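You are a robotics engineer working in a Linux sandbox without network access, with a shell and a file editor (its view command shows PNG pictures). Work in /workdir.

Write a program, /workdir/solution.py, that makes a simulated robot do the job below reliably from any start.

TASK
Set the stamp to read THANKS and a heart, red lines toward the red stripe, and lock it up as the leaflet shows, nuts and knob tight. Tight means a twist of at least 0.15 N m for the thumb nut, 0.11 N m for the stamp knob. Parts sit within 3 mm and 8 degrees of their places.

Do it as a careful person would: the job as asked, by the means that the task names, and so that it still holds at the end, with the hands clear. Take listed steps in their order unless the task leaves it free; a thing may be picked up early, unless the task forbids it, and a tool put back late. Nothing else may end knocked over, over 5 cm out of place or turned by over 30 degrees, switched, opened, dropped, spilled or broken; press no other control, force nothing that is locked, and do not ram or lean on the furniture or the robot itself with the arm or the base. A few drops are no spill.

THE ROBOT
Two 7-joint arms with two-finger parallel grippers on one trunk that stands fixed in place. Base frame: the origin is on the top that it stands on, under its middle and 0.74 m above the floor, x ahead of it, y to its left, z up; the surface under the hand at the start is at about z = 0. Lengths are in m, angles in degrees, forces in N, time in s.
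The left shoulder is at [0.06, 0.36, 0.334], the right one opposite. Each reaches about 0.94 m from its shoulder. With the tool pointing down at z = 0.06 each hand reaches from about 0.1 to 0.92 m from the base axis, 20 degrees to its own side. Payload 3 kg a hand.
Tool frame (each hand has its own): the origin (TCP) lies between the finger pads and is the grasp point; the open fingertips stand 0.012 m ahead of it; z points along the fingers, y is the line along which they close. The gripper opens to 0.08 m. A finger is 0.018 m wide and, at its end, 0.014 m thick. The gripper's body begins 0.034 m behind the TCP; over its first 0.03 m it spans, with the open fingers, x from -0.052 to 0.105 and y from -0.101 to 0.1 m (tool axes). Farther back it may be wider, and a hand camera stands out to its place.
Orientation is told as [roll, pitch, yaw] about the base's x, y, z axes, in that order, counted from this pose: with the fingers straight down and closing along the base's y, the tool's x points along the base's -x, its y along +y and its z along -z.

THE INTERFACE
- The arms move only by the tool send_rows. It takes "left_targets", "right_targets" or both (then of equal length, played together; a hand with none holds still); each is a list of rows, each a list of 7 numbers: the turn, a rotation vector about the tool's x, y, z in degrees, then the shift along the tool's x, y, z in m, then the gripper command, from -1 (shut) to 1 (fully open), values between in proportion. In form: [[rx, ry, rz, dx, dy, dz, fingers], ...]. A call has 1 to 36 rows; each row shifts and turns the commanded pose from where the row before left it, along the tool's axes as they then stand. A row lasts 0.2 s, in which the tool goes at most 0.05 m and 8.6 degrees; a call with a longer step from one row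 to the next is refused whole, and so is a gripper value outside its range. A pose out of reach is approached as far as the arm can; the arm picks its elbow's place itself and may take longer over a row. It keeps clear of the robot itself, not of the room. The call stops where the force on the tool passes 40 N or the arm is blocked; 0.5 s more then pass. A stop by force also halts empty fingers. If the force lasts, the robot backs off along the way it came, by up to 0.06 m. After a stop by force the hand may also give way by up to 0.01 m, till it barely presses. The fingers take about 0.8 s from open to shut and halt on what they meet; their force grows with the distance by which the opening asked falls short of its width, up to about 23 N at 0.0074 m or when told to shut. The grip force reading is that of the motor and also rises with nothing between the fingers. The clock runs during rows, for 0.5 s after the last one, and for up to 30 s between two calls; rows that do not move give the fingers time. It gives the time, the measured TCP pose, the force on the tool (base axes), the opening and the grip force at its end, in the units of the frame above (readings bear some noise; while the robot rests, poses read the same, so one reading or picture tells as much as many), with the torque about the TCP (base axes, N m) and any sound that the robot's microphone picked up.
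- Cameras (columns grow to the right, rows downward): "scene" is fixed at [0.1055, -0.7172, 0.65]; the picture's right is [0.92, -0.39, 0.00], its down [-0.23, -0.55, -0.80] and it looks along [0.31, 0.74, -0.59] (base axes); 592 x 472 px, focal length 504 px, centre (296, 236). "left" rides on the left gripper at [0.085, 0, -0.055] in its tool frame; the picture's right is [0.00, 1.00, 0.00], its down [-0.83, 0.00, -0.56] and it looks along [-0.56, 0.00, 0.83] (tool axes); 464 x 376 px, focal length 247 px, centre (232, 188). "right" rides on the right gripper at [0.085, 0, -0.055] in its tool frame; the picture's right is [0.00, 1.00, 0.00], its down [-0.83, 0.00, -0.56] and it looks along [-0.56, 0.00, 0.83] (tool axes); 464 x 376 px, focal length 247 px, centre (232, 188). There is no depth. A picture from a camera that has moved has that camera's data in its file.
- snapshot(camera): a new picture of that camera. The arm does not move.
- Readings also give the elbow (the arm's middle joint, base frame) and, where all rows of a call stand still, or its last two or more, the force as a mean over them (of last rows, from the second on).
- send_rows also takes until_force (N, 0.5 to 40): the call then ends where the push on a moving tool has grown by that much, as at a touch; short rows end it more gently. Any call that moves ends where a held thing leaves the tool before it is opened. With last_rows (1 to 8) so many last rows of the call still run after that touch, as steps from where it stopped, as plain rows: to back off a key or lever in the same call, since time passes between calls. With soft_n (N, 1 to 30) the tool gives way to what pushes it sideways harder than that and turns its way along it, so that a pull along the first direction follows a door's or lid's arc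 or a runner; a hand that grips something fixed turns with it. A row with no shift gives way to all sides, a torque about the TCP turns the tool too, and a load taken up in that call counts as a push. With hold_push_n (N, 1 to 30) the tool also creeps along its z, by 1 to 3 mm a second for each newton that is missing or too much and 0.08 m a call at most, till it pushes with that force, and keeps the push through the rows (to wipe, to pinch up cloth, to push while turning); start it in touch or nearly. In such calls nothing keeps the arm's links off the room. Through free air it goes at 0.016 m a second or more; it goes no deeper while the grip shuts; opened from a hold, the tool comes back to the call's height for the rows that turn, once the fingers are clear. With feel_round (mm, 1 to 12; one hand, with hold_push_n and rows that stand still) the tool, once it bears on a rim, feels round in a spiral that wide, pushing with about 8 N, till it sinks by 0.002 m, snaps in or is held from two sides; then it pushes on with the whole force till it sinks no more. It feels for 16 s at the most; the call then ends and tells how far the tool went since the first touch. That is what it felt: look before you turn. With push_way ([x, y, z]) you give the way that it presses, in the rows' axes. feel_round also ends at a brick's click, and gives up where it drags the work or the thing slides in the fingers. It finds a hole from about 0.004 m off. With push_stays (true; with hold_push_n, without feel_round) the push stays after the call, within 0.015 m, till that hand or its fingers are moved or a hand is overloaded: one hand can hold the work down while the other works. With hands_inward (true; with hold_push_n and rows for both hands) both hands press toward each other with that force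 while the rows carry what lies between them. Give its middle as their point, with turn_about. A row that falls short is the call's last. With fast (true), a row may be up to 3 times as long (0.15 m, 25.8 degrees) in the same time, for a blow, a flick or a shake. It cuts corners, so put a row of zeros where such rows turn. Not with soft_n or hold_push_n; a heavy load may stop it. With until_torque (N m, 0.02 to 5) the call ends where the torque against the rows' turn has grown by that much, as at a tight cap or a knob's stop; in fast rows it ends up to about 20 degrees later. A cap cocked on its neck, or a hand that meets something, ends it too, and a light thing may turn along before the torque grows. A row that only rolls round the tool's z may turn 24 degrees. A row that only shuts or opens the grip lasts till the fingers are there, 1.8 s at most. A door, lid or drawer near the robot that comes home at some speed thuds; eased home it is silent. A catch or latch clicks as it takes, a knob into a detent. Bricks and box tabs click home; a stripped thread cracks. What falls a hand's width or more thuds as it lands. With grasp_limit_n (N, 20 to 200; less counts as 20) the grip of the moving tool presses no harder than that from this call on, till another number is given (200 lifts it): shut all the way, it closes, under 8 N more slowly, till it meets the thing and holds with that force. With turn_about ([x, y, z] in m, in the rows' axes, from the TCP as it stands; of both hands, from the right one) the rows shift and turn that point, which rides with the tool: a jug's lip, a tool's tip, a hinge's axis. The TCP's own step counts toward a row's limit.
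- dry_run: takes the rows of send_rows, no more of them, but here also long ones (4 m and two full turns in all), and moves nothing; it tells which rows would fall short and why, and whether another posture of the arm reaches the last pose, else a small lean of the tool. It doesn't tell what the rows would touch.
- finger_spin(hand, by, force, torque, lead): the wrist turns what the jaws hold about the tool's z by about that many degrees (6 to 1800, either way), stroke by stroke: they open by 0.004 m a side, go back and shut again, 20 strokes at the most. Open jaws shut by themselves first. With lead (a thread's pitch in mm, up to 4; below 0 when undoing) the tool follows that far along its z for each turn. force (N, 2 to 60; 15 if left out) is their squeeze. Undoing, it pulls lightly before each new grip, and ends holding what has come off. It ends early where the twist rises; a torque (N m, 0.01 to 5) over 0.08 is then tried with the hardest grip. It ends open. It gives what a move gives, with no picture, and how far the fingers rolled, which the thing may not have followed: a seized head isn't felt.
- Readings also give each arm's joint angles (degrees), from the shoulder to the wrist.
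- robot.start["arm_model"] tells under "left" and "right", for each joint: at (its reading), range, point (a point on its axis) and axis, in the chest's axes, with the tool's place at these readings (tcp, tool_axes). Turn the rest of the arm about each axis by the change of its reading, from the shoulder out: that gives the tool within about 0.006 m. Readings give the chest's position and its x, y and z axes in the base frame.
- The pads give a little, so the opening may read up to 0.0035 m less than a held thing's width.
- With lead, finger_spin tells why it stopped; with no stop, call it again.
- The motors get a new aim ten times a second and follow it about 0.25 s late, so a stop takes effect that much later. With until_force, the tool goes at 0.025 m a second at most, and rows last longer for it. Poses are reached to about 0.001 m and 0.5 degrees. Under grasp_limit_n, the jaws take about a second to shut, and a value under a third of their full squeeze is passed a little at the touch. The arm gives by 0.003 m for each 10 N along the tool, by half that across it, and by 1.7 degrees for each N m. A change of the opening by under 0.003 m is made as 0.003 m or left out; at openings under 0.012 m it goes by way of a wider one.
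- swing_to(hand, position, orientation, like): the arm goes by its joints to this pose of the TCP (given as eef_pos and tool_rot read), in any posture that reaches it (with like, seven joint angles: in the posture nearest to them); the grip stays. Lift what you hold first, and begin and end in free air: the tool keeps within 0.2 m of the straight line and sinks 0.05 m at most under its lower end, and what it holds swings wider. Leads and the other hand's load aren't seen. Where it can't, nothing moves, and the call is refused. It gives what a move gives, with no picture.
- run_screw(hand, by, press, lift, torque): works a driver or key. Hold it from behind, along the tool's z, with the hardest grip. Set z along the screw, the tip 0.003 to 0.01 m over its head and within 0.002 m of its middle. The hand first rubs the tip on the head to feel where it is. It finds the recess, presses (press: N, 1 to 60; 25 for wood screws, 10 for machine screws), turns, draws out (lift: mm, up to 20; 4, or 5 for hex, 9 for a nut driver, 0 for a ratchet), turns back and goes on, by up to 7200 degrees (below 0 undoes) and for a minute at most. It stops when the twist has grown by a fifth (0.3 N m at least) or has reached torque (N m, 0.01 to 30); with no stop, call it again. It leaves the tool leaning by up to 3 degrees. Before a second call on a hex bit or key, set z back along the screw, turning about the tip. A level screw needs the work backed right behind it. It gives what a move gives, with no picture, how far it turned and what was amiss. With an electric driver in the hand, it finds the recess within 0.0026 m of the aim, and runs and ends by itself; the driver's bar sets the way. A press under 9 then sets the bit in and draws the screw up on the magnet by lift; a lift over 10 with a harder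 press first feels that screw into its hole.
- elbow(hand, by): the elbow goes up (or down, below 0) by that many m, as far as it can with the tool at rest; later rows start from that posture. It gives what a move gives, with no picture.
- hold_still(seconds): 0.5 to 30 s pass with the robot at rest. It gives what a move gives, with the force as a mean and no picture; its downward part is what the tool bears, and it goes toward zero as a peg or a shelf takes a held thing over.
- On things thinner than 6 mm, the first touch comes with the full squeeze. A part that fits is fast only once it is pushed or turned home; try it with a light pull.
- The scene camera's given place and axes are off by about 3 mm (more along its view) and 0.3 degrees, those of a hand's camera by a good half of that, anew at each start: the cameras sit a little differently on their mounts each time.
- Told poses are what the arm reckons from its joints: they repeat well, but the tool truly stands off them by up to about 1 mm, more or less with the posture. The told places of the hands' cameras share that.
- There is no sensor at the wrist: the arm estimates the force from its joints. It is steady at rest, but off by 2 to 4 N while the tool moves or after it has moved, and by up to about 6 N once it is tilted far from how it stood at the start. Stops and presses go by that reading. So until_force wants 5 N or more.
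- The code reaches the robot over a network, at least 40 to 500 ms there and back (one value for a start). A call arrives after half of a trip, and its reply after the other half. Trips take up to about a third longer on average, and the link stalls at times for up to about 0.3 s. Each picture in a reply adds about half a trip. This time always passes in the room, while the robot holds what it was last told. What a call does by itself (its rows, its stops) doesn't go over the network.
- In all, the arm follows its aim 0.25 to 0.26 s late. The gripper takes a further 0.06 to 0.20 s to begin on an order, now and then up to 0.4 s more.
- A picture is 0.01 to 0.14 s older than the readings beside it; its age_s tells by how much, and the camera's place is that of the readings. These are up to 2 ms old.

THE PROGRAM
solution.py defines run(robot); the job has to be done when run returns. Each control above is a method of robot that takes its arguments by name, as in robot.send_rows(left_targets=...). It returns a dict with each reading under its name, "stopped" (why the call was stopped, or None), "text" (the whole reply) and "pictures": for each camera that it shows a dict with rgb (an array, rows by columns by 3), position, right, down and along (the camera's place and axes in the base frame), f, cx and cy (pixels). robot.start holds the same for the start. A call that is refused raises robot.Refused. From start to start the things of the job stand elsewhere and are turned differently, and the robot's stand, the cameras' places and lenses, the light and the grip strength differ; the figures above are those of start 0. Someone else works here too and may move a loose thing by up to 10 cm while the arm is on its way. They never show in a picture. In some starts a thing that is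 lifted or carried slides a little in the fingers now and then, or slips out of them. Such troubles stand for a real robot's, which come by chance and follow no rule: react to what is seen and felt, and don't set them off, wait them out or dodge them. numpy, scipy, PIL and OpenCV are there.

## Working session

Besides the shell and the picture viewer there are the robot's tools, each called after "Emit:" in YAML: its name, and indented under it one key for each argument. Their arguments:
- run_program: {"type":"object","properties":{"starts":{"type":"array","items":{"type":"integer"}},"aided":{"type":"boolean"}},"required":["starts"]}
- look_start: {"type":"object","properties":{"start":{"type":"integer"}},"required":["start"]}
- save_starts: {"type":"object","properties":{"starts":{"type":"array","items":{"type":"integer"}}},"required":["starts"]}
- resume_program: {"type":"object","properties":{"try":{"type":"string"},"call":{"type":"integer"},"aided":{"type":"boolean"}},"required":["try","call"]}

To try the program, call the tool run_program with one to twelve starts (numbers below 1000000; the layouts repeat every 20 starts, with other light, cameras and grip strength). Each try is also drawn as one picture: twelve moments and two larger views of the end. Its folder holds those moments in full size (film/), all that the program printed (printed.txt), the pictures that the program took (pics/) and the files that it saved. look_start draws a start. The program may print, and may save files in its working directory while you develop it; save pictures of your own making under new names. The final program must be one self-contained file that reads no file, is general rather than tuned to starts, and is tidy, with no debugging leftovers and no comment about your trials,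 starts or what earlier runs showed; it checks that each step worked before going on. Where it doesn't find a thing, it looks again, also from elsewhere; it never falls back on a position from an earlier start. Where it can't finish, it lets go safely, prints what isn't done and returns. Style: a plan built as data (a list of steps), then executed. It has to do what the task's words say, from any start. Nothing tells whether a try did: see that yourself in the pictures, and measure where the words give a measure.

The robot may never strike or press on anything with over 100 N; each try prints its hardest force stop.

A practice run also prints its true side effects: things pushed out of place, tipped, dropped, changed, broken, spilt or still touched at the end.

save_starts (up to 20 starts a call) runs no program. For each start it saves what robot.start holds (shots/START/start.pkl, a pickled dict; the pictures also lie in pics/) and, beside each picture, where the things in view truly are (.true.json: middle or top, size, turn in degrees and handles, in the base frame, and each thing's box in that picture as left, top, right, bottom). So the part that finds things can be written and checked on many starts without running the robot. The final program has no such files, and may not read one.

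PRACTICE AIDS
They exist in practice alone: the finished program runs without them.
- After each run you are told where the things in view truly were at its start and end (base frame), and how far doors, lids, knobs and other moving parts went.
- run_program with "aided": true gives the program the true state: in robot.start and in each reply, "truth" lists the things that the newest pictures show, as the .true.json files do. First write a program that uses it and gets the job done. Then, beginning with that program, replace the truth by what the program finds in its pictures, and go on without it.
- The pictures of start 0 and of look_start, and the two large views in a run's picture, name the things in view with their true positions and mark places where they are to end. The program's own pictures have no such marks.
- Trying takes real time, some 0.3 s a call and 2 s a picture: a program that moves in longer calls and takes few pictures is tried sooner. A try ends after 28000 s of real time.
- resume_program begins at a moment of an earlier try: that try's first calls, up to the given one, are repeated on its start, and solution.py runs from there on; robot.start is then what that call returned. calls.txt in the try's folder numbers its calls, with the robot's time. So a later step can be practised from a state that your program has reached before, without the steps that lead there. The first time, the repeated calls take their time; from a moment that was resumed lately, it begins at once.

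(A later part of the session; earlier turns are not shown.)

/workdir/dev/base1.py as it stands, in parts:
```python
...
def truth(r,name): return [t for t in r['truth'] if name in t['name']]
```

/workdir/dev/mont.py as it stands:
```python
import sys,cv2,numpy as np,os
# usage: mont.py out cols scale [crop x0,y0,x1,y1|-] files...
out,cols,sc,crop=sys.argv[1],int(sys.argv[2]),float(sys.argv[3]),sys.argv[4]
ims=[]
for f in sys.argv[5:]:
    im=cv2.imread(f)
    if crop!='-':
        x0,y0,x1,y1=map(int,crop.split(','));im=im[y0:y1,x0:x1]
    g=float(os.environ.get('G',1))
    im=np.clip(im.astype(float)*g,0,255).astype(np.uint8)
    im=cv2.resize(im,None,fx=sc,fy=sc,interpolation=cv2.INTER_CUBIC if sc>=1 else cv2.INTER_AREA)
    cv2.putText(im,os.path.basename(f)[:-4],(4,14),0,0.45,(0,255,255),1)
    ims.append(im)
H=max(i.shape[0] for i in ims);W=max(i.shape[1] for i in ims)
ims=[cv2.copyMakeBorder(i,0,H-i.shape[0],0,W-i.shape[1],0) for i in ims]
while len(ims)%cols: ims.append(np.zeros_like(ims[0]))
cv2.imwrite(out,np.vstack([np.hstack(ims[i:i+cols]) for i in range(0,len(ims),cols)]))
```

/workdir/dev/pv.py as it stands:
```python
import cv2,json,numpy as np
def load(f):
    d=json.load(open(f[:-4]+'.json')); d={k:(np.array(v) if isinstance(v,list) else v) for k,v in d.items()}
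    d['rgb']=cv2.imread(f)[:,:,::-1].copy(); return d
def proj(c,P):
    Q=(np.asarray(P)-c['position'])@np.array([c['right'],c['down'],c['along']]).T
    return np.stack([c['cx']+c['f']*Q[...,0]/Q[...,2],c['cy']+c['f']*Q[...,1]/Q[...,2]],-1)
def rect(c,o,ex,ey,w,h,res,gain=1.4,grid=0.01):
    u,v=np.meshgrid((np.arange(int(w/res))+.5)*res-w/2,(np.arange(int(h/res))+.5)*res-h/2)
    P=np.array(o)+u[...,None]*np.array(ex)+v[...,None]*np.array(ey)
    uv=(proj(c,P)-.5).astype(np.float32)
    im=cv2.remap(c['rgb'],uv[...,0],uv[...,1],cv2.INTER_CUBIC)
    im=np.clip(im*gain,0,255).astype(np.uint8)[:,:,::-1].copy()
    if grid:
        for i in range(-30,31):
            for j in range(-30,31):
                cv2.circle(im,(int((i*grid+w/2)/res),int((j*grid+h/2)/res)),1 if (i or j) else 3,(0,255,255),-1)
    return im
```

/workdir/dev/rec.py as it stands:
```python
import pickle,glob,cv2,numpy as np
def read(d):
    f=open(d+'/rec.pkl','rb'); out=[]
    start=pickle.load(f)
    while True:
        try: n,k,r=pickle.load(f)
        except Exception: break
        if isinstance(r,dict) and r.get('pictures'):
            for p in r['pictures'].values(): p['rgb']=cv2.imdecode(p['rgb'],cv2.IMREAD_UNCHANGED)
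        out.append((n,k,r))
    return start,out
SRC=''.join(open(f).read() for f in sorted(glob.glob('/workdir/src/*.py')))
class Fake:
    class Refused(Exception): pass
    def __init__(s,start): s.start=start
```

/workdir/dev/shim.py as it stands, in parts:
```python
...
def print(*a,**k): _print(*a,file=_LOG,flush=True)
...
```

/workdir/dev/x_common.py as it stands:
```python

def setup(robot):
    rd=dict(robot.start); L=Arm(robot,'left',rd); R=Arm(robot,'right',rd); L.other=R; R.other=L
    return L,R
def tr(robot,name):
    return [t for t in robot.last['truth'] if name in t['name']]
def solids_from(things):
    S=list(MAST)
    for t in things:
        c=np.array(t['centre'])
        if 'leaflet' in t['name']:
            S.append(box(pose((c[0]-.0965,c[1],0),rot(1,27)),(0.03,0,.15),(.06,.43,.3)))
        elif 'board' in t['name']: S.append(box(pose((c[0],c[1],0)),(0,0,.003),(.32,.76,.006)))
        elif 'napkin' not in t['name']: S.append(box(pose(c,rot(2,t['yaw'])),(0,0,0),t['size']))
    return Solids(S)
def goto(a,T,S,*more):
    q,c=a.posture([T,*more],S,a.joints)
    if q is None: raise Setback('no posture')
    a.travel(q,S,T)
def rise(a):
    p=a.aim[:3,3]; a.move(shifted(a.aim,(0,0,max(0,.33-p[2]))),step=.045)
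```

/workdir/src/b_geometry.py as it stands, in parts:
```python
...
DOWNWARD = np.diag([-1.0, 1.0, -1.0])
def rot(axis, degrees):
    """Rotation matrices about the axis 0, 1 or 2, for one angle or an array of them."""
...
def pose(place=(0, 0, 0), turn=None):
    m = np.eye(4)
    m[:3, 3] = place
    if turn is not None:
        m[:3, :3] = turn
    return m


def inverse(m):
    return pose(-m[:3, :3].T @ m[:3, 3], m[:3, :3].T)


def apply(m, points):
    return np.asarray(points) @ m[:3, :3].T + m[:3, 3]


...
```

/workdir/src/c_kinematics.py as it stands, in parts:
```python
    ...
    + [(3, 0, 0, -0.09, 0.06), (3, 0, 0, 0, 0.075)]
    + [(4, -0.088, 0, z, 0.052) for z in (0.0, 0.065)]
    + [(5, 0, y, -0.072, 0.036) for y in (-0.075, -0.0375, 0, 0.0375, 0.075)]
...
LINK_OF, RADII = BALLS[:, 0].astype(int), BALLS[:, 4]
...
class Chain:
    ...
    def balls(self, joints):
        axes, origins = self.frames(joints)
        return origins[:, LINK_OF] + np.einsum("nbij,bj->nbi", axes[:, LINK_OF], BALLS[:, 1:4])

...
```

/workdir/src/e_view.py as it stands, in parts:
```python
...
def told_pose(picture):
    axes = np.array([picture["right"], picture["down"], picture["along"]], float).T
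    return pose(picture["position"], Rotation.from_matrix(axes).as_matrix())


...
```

```bash
cd /workdir; for s in 21 22 24 31 39; do grep -B3 blocked runs/016_start$s/log.txt | grep swing_to | tail -2 | cut -c1-140; echo; done; python3 dev/mont.py v.png 3 0.75 - $(for s in 21 22 24 31 39; do ls runs/016_start$s/film/11*; done)
```

```text
  #16 swing_to l t18 [0.5117,0.3646,0.1644] [0.2,34.3,29.8] F[1.2,-1.1,1.3] w0.0799 J[3,16,-10,122,16,75,14] dJ2  
  #18 swing_to l t20 [0.5206,0.5193,0.1642] [-0.5,33.8,1.1] F[0.6,0.9,0.2] w0.0799 J[-6,22,-11,113,-4,78,-14] dJ1  ['the left wrist leant on

  #14 swing_to l t16 [0.5098,0.2955,0.1655] [0.2,33.8,-29.7] F[1.1,-2.1,-2.3] w0.08 J[17,17,-5,121,-9,75,-13] dJ2  
  #16 swing_to l t17 [0.5262,0.3838,0.1653] [0.3,34.3,-19.0] F[0.1,-1.5,-1.6] w0.08 J[7,19,-6,118,-9,76,-14] dJ13  ['the left wrist leant on

  #14 swing_to l t18 [0.5112,0.2956,0.1656] [-0.2,34.0,-30.0] F[-1.3,-2.1,1.4] w0.0799 J[17,17,-5,121,-9,75,-14] dJ2  
  #16 swing_to l t21 [0.5141,0.383,0.1648] [0.1,34.3,-19.0] F[1.1,-1.2,-0.1] w0.0799 J[6,17,-5,121,-9,75,-13] dJ13  ['the left wrist leant o

  #14 swing_to l t21 [0.5099,0.2958,0.165] [0.1,33.9,-29.4] F[-0.8,1.3,0.6] w0.08 J[15,17,-3,121,-9,75,-13] dJ1  
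  #16 swing_to l t24 [0.5143,0.3828,0.1649] [-0.2,34.3,-19.3] F[-0.9,0.9,1.2] w0.08 J[6,17,-5,121,-9,76,-14] dJ13  ['the left wrist leant on

  #30 swing_to r t38 [0.5197,-0.2701,0.1648] [0.2,34.0,0.0] F[0.3,0.4,-0.2] w0.08 J[15,20,-6,116,7,78,5] dJ1  ['the right wrist leant on som
  #32 swing_to r t39 [0.52,-0.2751,0.1649] [0.0,33.9,0.4] F[0.6,1.1,-0.3] w0.08 J[15,20,-6,117,6,78,4] dJ15  ['the right wrist leant on some
```

View /workdir/v.png

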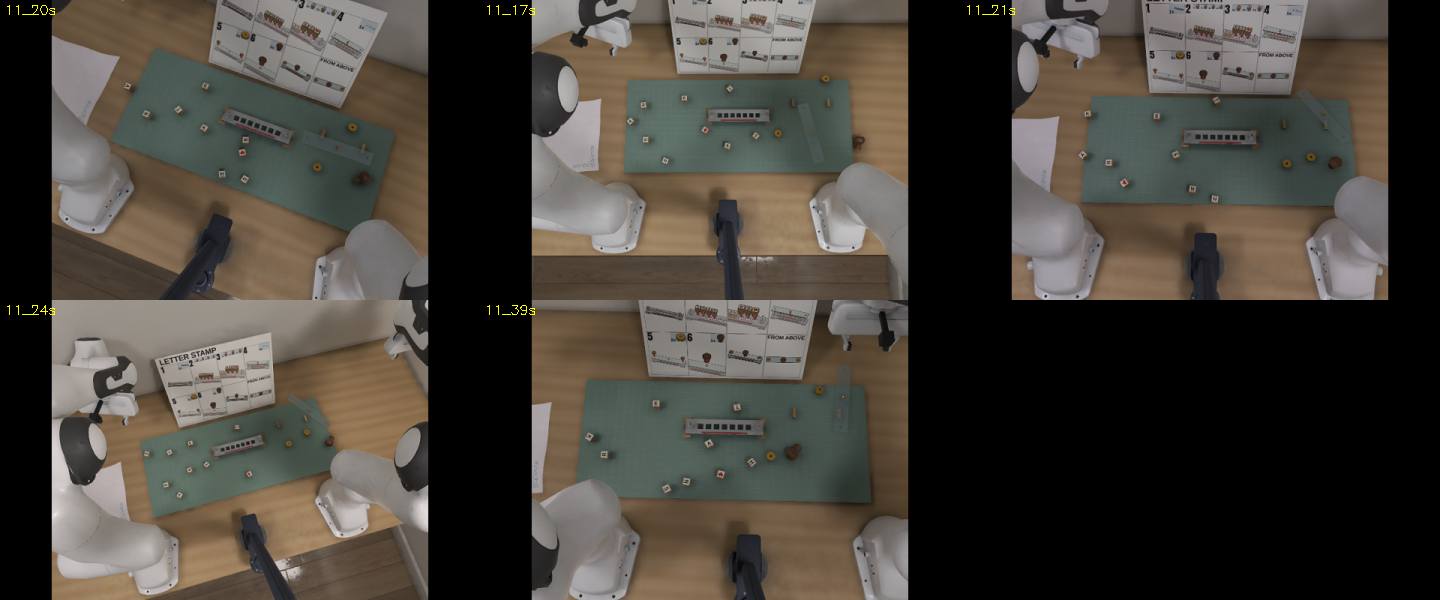

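```bash
cd /workdir; grep -h leant runs/016_start21/log.txt | head -1 | cut -c130-; sed -i 's/for z in (0.0, 0.065)\]/for z in (-0.04, 0.01, 0.065)]/' src/c_kinematics.py; python3 - <<'E'
import sys;sys.path.insert(0,'dev')
from rec import *
exec(SRC);exec(open('dev/x_common.py').read())
for s in (21,22,24,31,39,20,25,28,29,34,37,38):
    st,calls=read(f'runs/016_start{s}');L,R=setup(Fake(st));best=0;out=[]
    for n,k,r in calls:
        if n=='swing_to' and isinstance(r,dict):
            a=L if k['hand']=='left' else R
            x=(a.chain.balls(np.array(r[a.name+'_joint angles']))[0,:,0]+RADII).max()
            if 'leant' in r['text']: out.append(round(x,3))
            else: best=max(best,x)
    print(s,[t['centre'][0] for t in st['truth'] if 'leaflet' in t['name']],'free up to %.3f'%best,out, 'start %.3f'%max((a.chain.balls(a.joints)[0,:,0]+RADII).max() for a in (L,R)))
E
python3 dev/mont.py v.png 5 0.5 - shots/{0..19}/pics/000_scene.png
```

```text
st leant on something, up to 32 N', 'stops so far: 1', 'stopped (left hand): the arm was blocked (hand on something outside); the commanded pose is now the measured one']
21 [0.593] free up to 0.685 [np.float64(0.71)] start 0.584
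22 [0.602] free up to 0.681 [np.float64(0.709)] start 0.682
24 [0.593] free up to 0.683 [np.float64(0.698)] start 0.627
31 [0.597] free up to 0.681 [np.float64(0.698)] start 0.649
39 [0.593] free up to 0.709 [np.float64(0.71), np.float64(0.71)] start 0.641
20 [0.643] free up to 0.711 [] start 0.616
25 [0.643] free up to 0.710 [] start 0.607
28 [0.643] free up to 0.712 [] start 0.681
29 [0.643] free up to 0.711 [] start 0.538
34 [0.643] free up to 0.711 [] start 0.626
37 [0.593] free up to 0.709 [] start 0.657
38 [0.643] free up to 0.712 [] start 0.557
```

View /workdir/v.png

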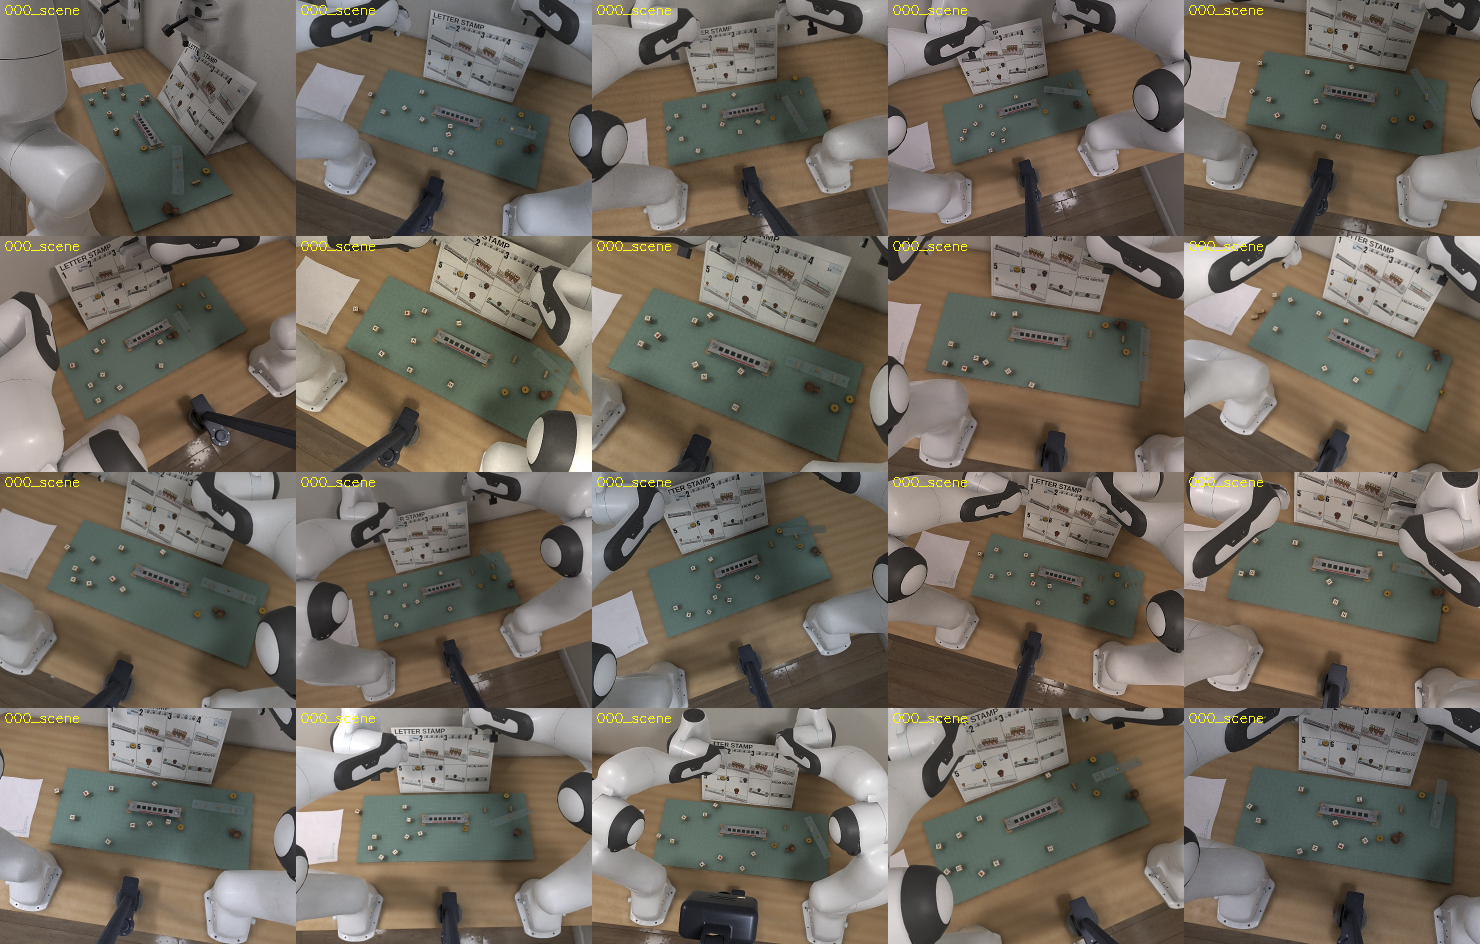

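```bash
cd /workdir
sed -i 's/+ \[(4, -0.088, 0, z, 0.052) for z in (-0.04, 0.01, 0.065)\]/+ [(4, -0.088, 0, z, r) for z, r in ((-0.035, 0.064), (0.01, 0.058), (0.065, 0.052))]/' src/c_kinematics.py
P=$(ls runs/016_start29/pics/*.png | grep -v 000_); G=1.2 python3 dev/mont.py v.png 4 0.8 - $(echo $P | cut -d' ' -f1-12); G=1.2 python3 dev/mont.py v2.png 4 0.8 - $(echo $P | cut -d' ' -f13-28)
```

```text
(no output)
```

View /workdir/v.png

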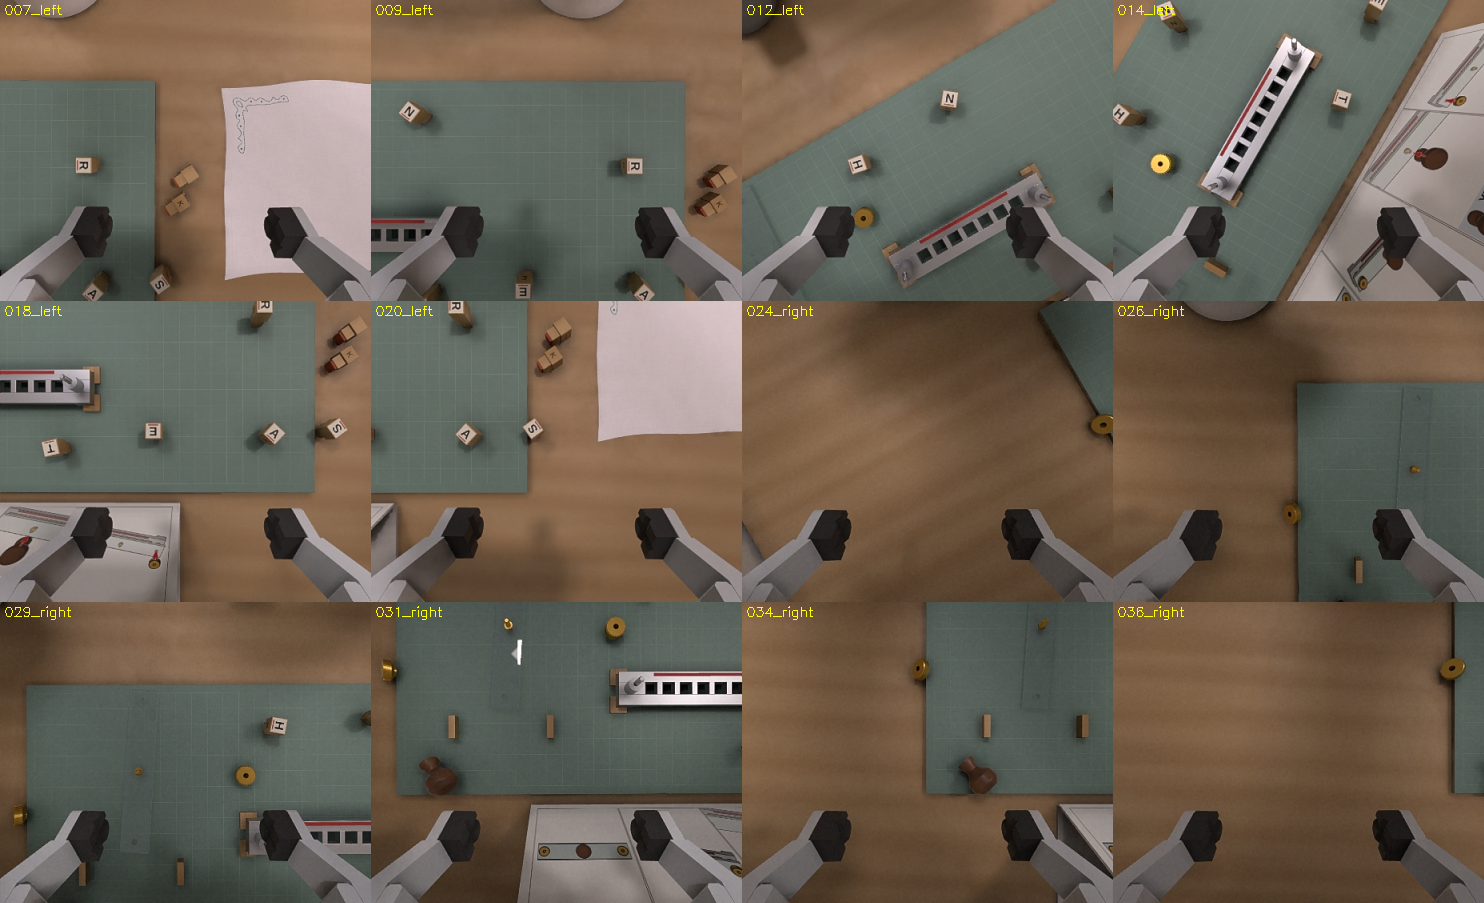

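View /workdir/v2.png

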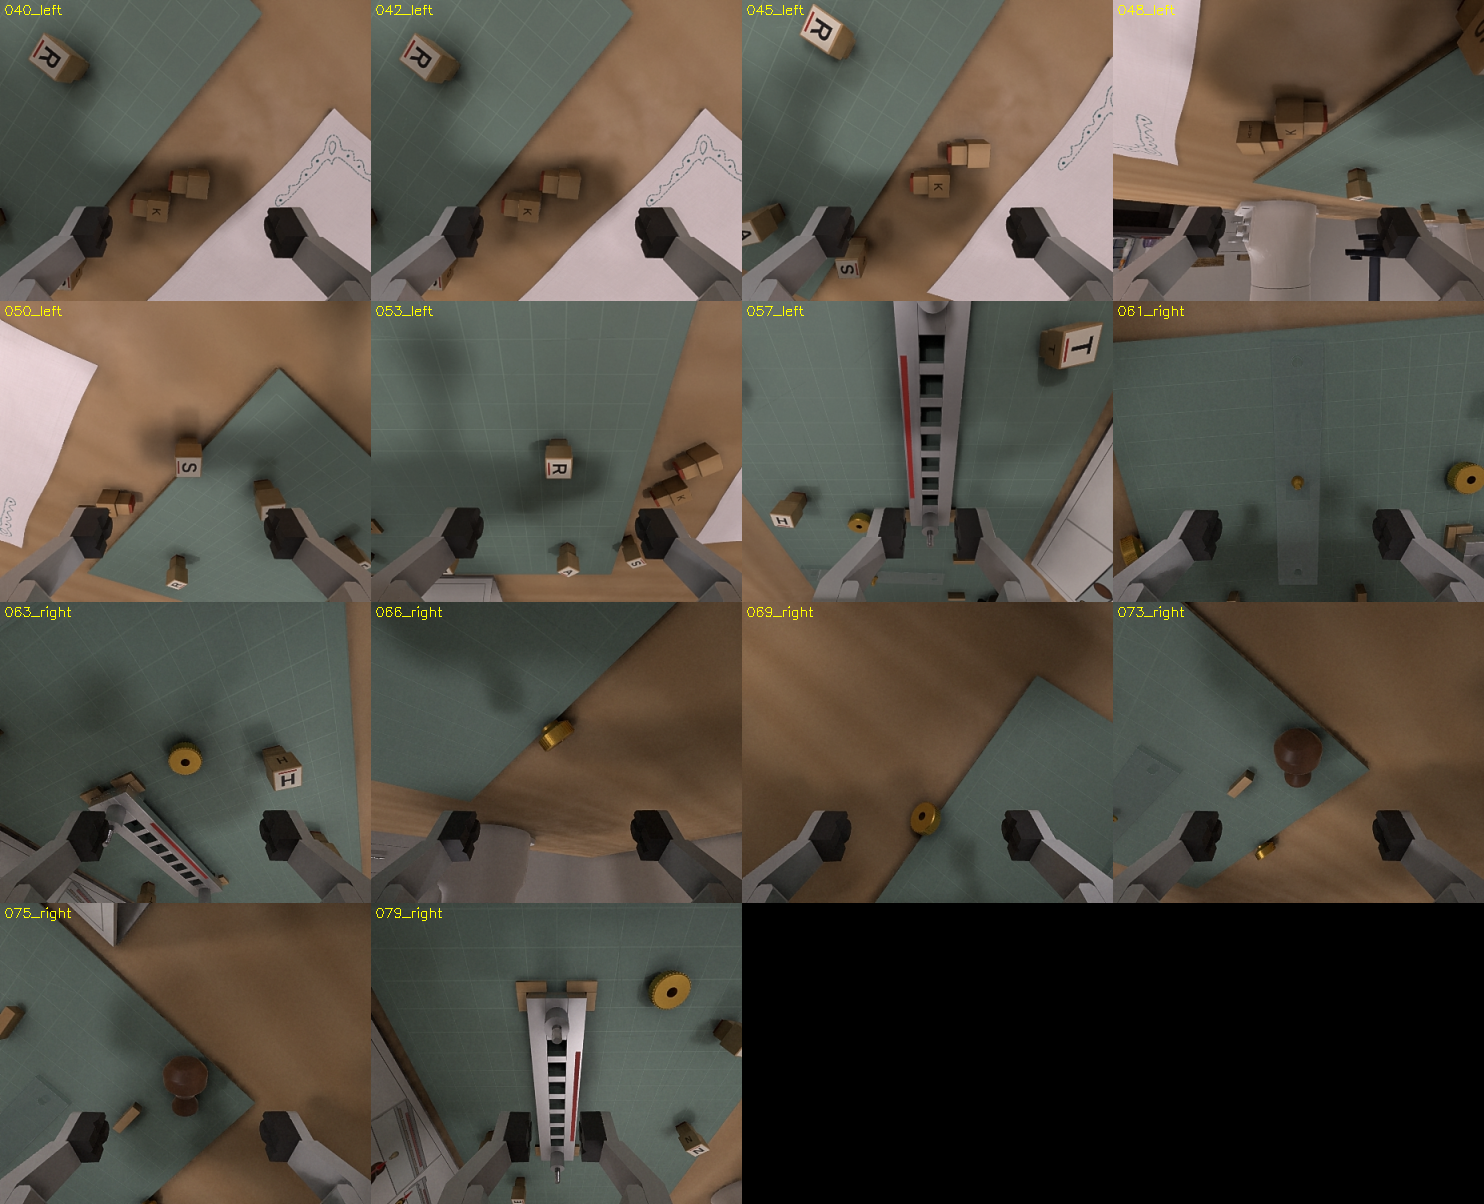

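```bash
cd /workdir; cat > dev/data.py <<'E'
import sys;sys.path.insert(0,'/workdir/dev')
from rec import *
exec(SRC)
np.set_printoptions(precision=4,suppress=True,linewidth=200)
def pictures(d):
    """yields dict(pic, arm, tool, width, truth(all known so far), seen, n) for each snapshot"""
    st,calls=read(d); rd=dict(st); out=[]; known={}
    mounts={a:inverse(pose(st[a+'_eef_pos'],Rotation.from_euler('xyz',st[a+'_tool_rot'],degrees=True).as_matrix()@DOWNWARD))@told_pose(st['pictures'][a]) for a in('left','right')}
    for i,(n,k,r) in enumerate(calls):
        if not isinstance(r,dict): continue
        if n=='snapshot':
            a=k['camera']
            if a=='scene': continue
            p=r['pictures'][a]
            out.append(dict(pic=p,arm=a,tool=told_pose(p)@inverse(mounts[a]),mount=mounts[a],width=rd[a+'_width'],seen=r.get('truth',[]),n=i+1,dir=d))
        else: rd.update(r)
    return st,out
E
python3 - <<'E'
import sys;sys.path.insert(0,'/workdir/dev')
from data import *
import pv
tiles=[]
def crop(P,c,half=.03,sz=300):
    p={k:np.array(v) for k,v in P['pic'].items() if k in('position','right','down','along','f','cx','cy','rgb')}
    uv=pv.proj(p,c); d=np.dot(np.array(c)-p['position'],p['along']); r=half*p['f']/d
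    M=np.array([[sz/2/r,0,sz/2-uv[0]*sz/2/r],[0,sz/2/r,sz/2-uv[1]*sz/2/r]])
    im=cv2.warpAffine(p['rgb'],M,(sz,sz),flags=cv2.INTER_CUBIC)
    return np.clip(im*(215/np.percentile(im,99)),0,255).astype(np.uint8)[:,:,::-1],d,uv
for nm,half,n in (('knob',.032,10),('plate',.02,5),('nut',.02,5)):
    got=[]
    for s in (20,25,28,29,34,37,38):
        st,ps=pictures(f'runs/016_start{s}')
        for P in ps:
            for t in P['seen']:
                if nm in t['name']:
                    im,d,uv=crop(P,t['centre'],half)
                    if 60<uv[0]<400 and 40<uv[1]<250 and d>0: got.append((d-(t['tilt']>30)*.05,im))
    got.sort(key=lambda g:g[0]); tiles+=[g[1] for g in got[:n]]
cv2.imwrite('v.png',np.vstack([np.hstack(tiles[i:i+5]) for i in range(0,20,5)]))
E
```

```text
<stdin>:10: RuntimeWarning: divide by zero encountered in scalar divide
<stdin>:10: RuntimeWarning: invalid value encountered in multiply
<stdin>:10: RuntimeWarning: invalid value encountered in cast
```

View /workdir/v.png

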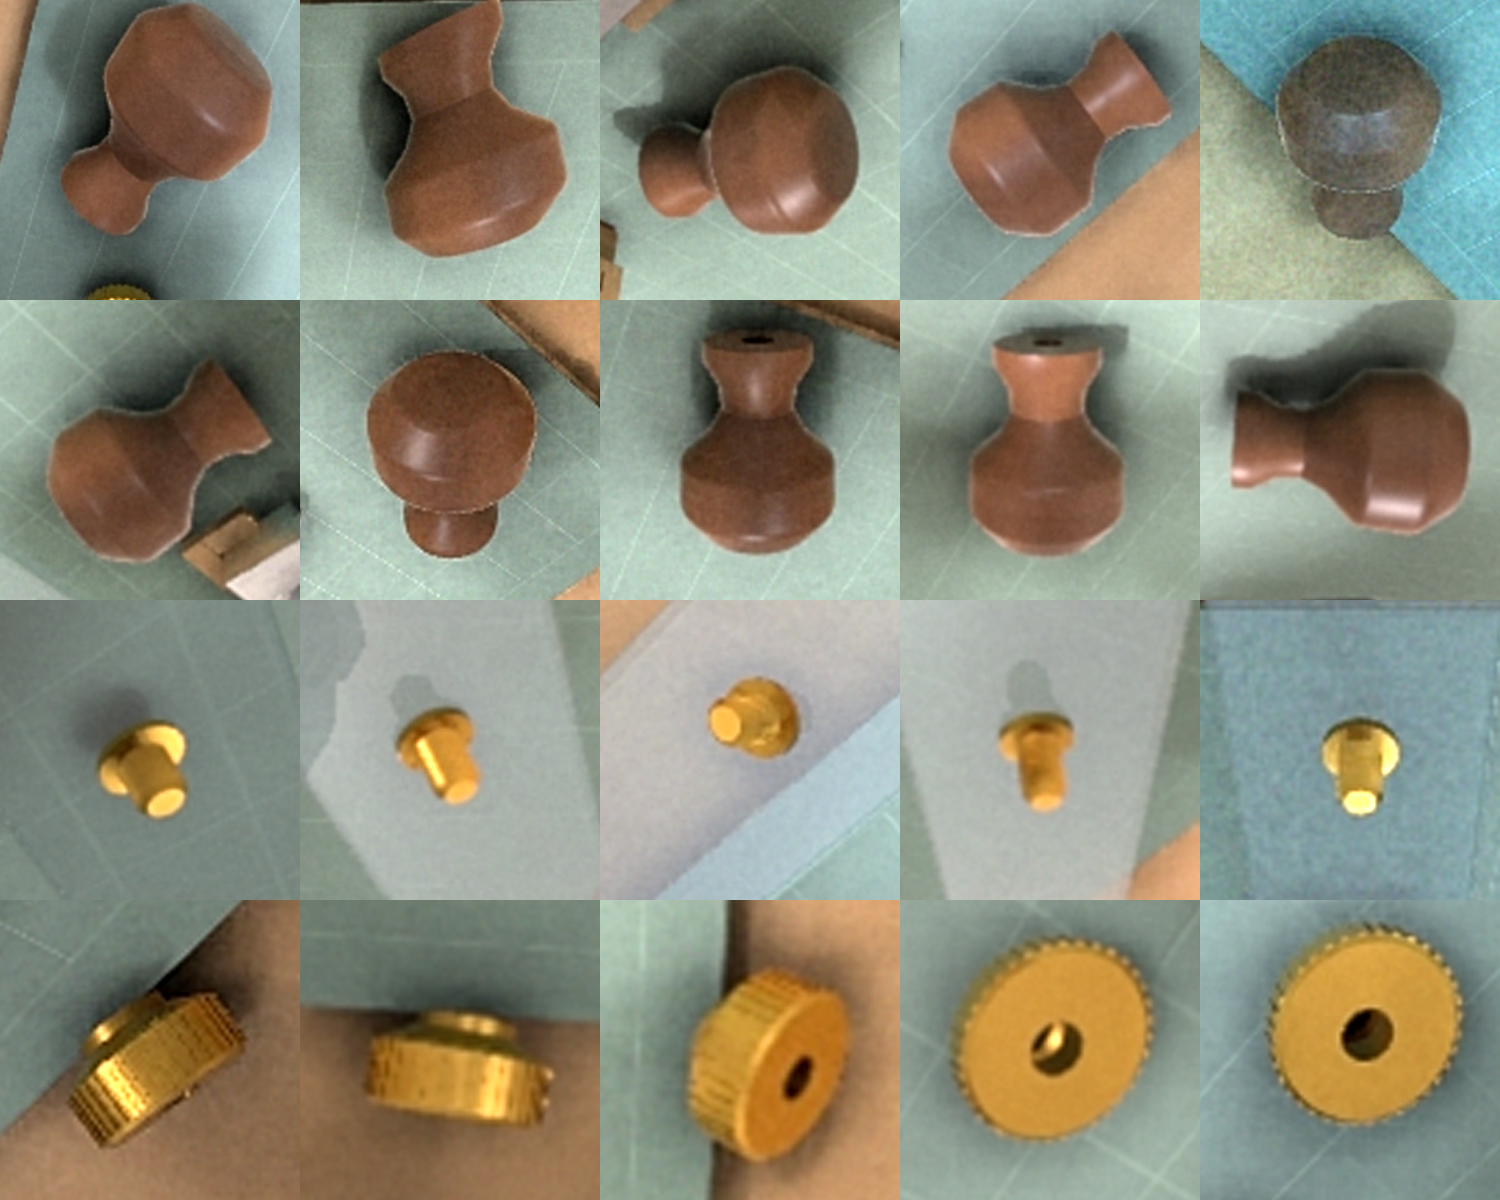

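```bash
cd /workdir; python3 - <<'E'
import sys;sys.path.insert(0,'/workdir/dev')
from data import *
# average finger pictures warped to a common nominal camera, at the two openings
acc={}
for s in (20,25,28,29,34,37,38):
    st,ps=pictures(f'runs/016_start{s}')
    for a in('left','right'):
        m=[P for P in ps if P['arm']==a][0]['mount']
        print(s,a,(m[:3,3]*1000).round(1),Rotation.from_matrix(m[:3,:3]).as_euler('xyz',degrees=True).round(2),round(ps[0]['pic']['f'],1),ps[0]['pic']['cx'],ps[0]['pic']['cy'])
st,ps=pictures('runs/016_start29')
tiles=[]
for sel in (lambda P:P['width']>.07,lambda P:P['width']<.03):
    Q=[P for P in ps if P['arm']=='left' and sel(P)]
    im=np.mean([P['pic']['rgb'] for P in Q],0); print(Q[0]['width'],len(Q))
    x0=40 if Q[0]['width']>.07 else 110
    c=np.clip(im[240:376,x0:x0+130]*1.9,0,255).astype(np.uint8); c=cv2.resize(c,None,fx=6,fy=6,interpolation=cv2.INTER_CUBIC)
    for i in range(0,136,10):
        cv2.putText(c,str(240+i),(0,i*6+4),0,.4,(255,255,0)); cv2.putText(c,str(x0+i),(i*6-8,12),0,.4,(255,255,0))
        for j in range(0,136,10): cv2.circle(c,(i*6,j*6),1,(255,255,0),-1)
    tiles.append(c[:,:,::-1])
cv2.imwrite('v.png',np.hstack(tiles))
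E
```

```text
20 left [ 85.1  -0.7 -54.8] [-34.18   0.03  90.03] 247.2 232.0 188.0
20 right [ 84.2  -0.2 -54.6] [-34.23   0.    90.02] 247.2 232.0 188.0
25 left [ 84.8  -0.9 -54.9] [-34.19   0.04  89.89] 247.2 232.0 188.0
25 right [ 84.   -0.1 -54.5] [-34.24   0.06  89.93] 247.2 232.0 188.0
28 left [ 85.5  -0.4 -55. ] [-34.24   0.1   90.01] 247.2 232.0 188.0
28 right [ 85.2  -1.  -53.9] [-34.22   0.13  89.94] 247.2 232.0 188.0
29 left [ 85.5  -0.2 -55. ] [-34.09  -0.03  90.05] 247.2 232.0 188.0
29 right [ 85.   -0.6 -54.5] [-34.13  -0.06  90.02] 247.2 232.0 188.0
34 left [ 85.9   0.5 -54.9] [-34.24   0.07  89.97] 247.2 232.0 188.0
34 right [ 85.8  -1.1 -54.4] [-34.24   0.09  90.01] 247.2 232.0 188.0
37 left [ 84.8   0.4 -55.2] [-34.23   0.05  90.04] 247.2 232.0 188.0
37 right [ 85.8   0.8 -54.5] [-34.25   0.04  90.02] 247.2 232.0 188.0
38 left [ 84.6   0.9 -54.6] [-34.18  -0.06  89.94] 247.2 232.0 188.0
38 right [ 86.2   0.6 -54.4] [-34.2   -0.06  89.91] 247.2 232.0 188.0
0.08 12
0.0252 1
```

View /workdir/v.png

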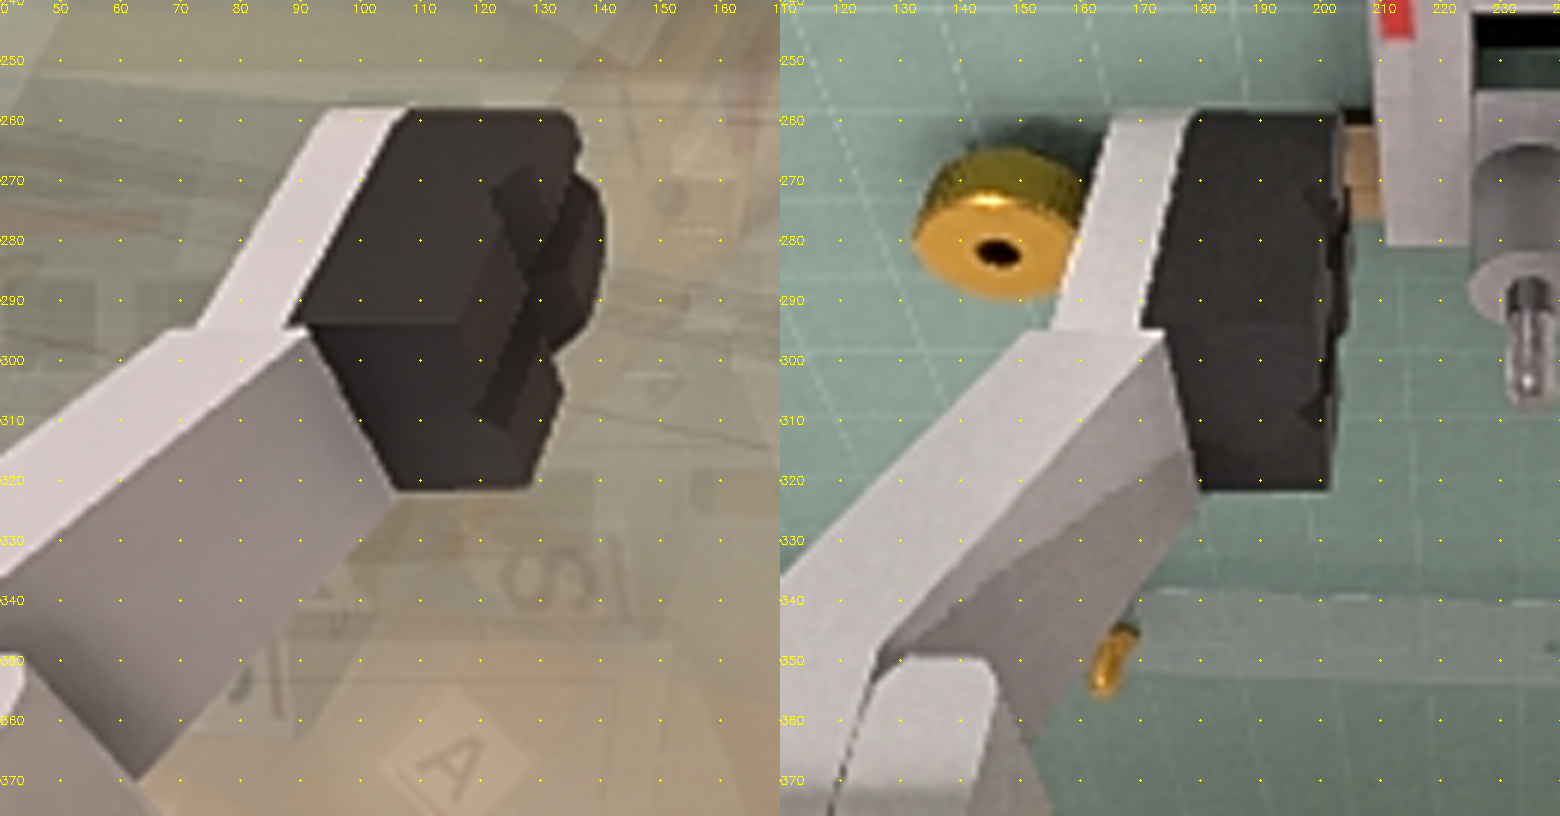

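```bash
cd /workdir; python3 - <<'E'
import sys;sys.path.insert(0,'/workdir/dev')
from data import *
import pv
import collections
D=collections.defaultdict(list)
for d in sorted(glob.glob('runs/016_start*')):
    st,ps=pictures(d)
    fr=[t for P in ps for t in P['seen']+st['truth'] if 'frame' in t['name']][0]['centre']
    for P in ps:
        p={k:np.array(v) for k,v in P['pic'].items() if k in('position','right','down','along','f','cx','cy','rgb')}
        im=p['rgb'].astype(np.float32)
        def col(pts,minn=3):
            pts=np.array(pts); uv=pv.proj(p,pts); dep=(pts-p['position'])@p['along']
            ok=(dep>0)&(uv[:,0]>3)&(uv[:,0]<460)&(uv[:,1]>3)&(uv[:,1]<(374 if minn==2 else 250))
            if ok.sum()<minn: return None
            return np.median(im[uv[ok,1].astype(int),uv[ok,0].astype(int)],0)+2
        h=P['width']/2
        w=col(apply(P['tool'],[(0.0095,s*(h+y),z) for s in(-1,1) for y,z in((.013,-.01),(.015,-.013),(.017,-.016),(.014,-.0115))]),2)
        def add(n,c):
            if c is not None:
                q=np.log(c/w); D[n].append([q[0]-q[1],q[2]-q[1],q.mean(),np.log(c[0]/c[1]),np.log(c[2]/c[1]),c.mean()])
        add('finger',w)
        g=np.array([(x,y,0) for x in np.arange(-.17,.12,.02) for y in np.arange(-.36,.36,.02)])
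        add('board',col(g+(fr[0],fr[1],.006),40))
        g=np.array([(x,y,0) for x in np.arange(-.17,.2,.02) for y in list(np.arange(-.6,-.4,.02))+[.4,.42,.44]])
        add('table',col(g+(fr[0],fr[1],0),20))
        add('stripe',col([(fr[0]-.0164,fr[1]+y,.02) for y in np.arange(-.05,.05,.01)],5) if p['position'][2]<.2 else None)
        for t in P['seen']:
            c=np.array(t['centre']); ring=np.array([(np.cos(a),np.sin(a),0) for a in np.arange(0,6.2,.5)])
            if np.linalg.norm(c-p['position'])>.32: continue
            if 'nut' in t['name'] and t['tilt']<5: add('nut',col(c+(0,0,.0065)+ring*.007,10))
            if 'knob' in t['name']: add('knob',col(c+ring*.005,10))
            if 'block' in t['name'] and t['tilt']>80: add('lying',col(c+(0,0,.008)+ring*.003,10))
            if 'block' in t['name'] and t['tilt']<5 and np.linalg.norm(c-p['position'])<.17: add('label',col(apply(pose(c+(0,0,.015),rot(2,t['yaw'])),[(s*.0063,y,0) for s in(-1,1) for y in(-.002,0,.002,.004)]),8))
            if 'plate' in t['name'] and t['tilt']<2: add('plate',col(apply(pose(c,rot(2,t['yaw'])),[(x,y,-.002) for y in(-.01,.01) for x in np.arange(-.08,.08,.01)]),12))
import colorsys
img=np.full((700,1400,3),255,np.uint8)
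for i,(n,v) in enumerate(D.items()):
    v=np.array(v); print(n.ljust(7),len(v),'rg',np.percentile(v[:,0],[1,50,99]).round(2),'bg',np.percentile(v[:,1],[1,50,99]).round(2),'lum',np.percentile(v[:,2],[1,50,99]).round(2),'| raw rg',np.percentile(v[:,3],[1,50,99]).round(2),'bg',np.percentile(v[:,4],[1,50,99]).round(2),'L',np.percentile(v[:,5],[1,50,99]).round())
E
```

```text
finger  200 rg [0. 0. 0.] bg [0. 0. 0.] lum [0. 0. 0.] | raw rg [-0.27  0.02  0.12] bg [-0.11  0.    0.15] L [ 72. 114. 175.]
table   100 rg [0.1  0.2  0.23] bg [-0.33 -0.28 -0.14] lum [-0.54 -0.26  0.3 ] | raw rg [-0.06  0.23  0.28] bg [-0.33 -0.27 -0.13] L [ 66.  90. 133.]
board   173 rg [-0.25 -0.16 -0.08] bg [-0.1  -0.07  0.04] lum [-0.68 -0.31  0.1 ] | raw rg [-0.46 -0.14 -0.08] bg [-0.11 -0.07  0.08] L [ 63.  84. 113.]
knob    40 rg [0.24 0.33 0.42] bg [-0.42 -0.27 -0.17] lum [-1.54 -1.12 -0.73] | raw rg [0.01 0.37 0.47] bg [-0.44 -0.28 -0.07] L [24. 37. 55.]
nut     66 rg [-0.05  0.25  0.3 ] bg [-0.95 -0.81 -0.4 ] lum [-1.02 -0.37  0.53] | raw rg [-0.15  0.27  0.33] bg [-0.97 -0.79 -0.37] L [ 48.  82. 191.]
label   53 rg [-0.02  0.04  0.23] bg [-0.25 -0.05  0.  ] lum [-0.55  0.32  0.63] | raw rg [-0.    0.07  0.23] bg [-0.3  -0.09 -0.01] L [ 61. 133. 172.]
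stripe  18 rg [0.01 0.99 1.16] bg [-0.06  0.    0.07] lum [-0.74 -0.43  0.27] | raw rg [0.04 0.97 1.17] bg [-0.12 -0.05  0.14] L [ 49.  60. 150.]
plate   21 rg [-0.22 -0.15 -0.11] bg [-0.07 -0.04  0.05] lum [-0.63 -0.33 -0.  ] | raw rg [-0.43 -0.1  -0.06] bg [-0.07 -0.05  0.12] L [64. 73. 89.]
lying   16 rg [0.13 0.21 0.25] bg [-0.44 -0.33 -0.23] lum [-0.5  -0.23  0.09] | raw rg [0.22 0.26 0.31] bg [-0.44 -0.34 -0.28] L [ 60.  94. 106.]
```

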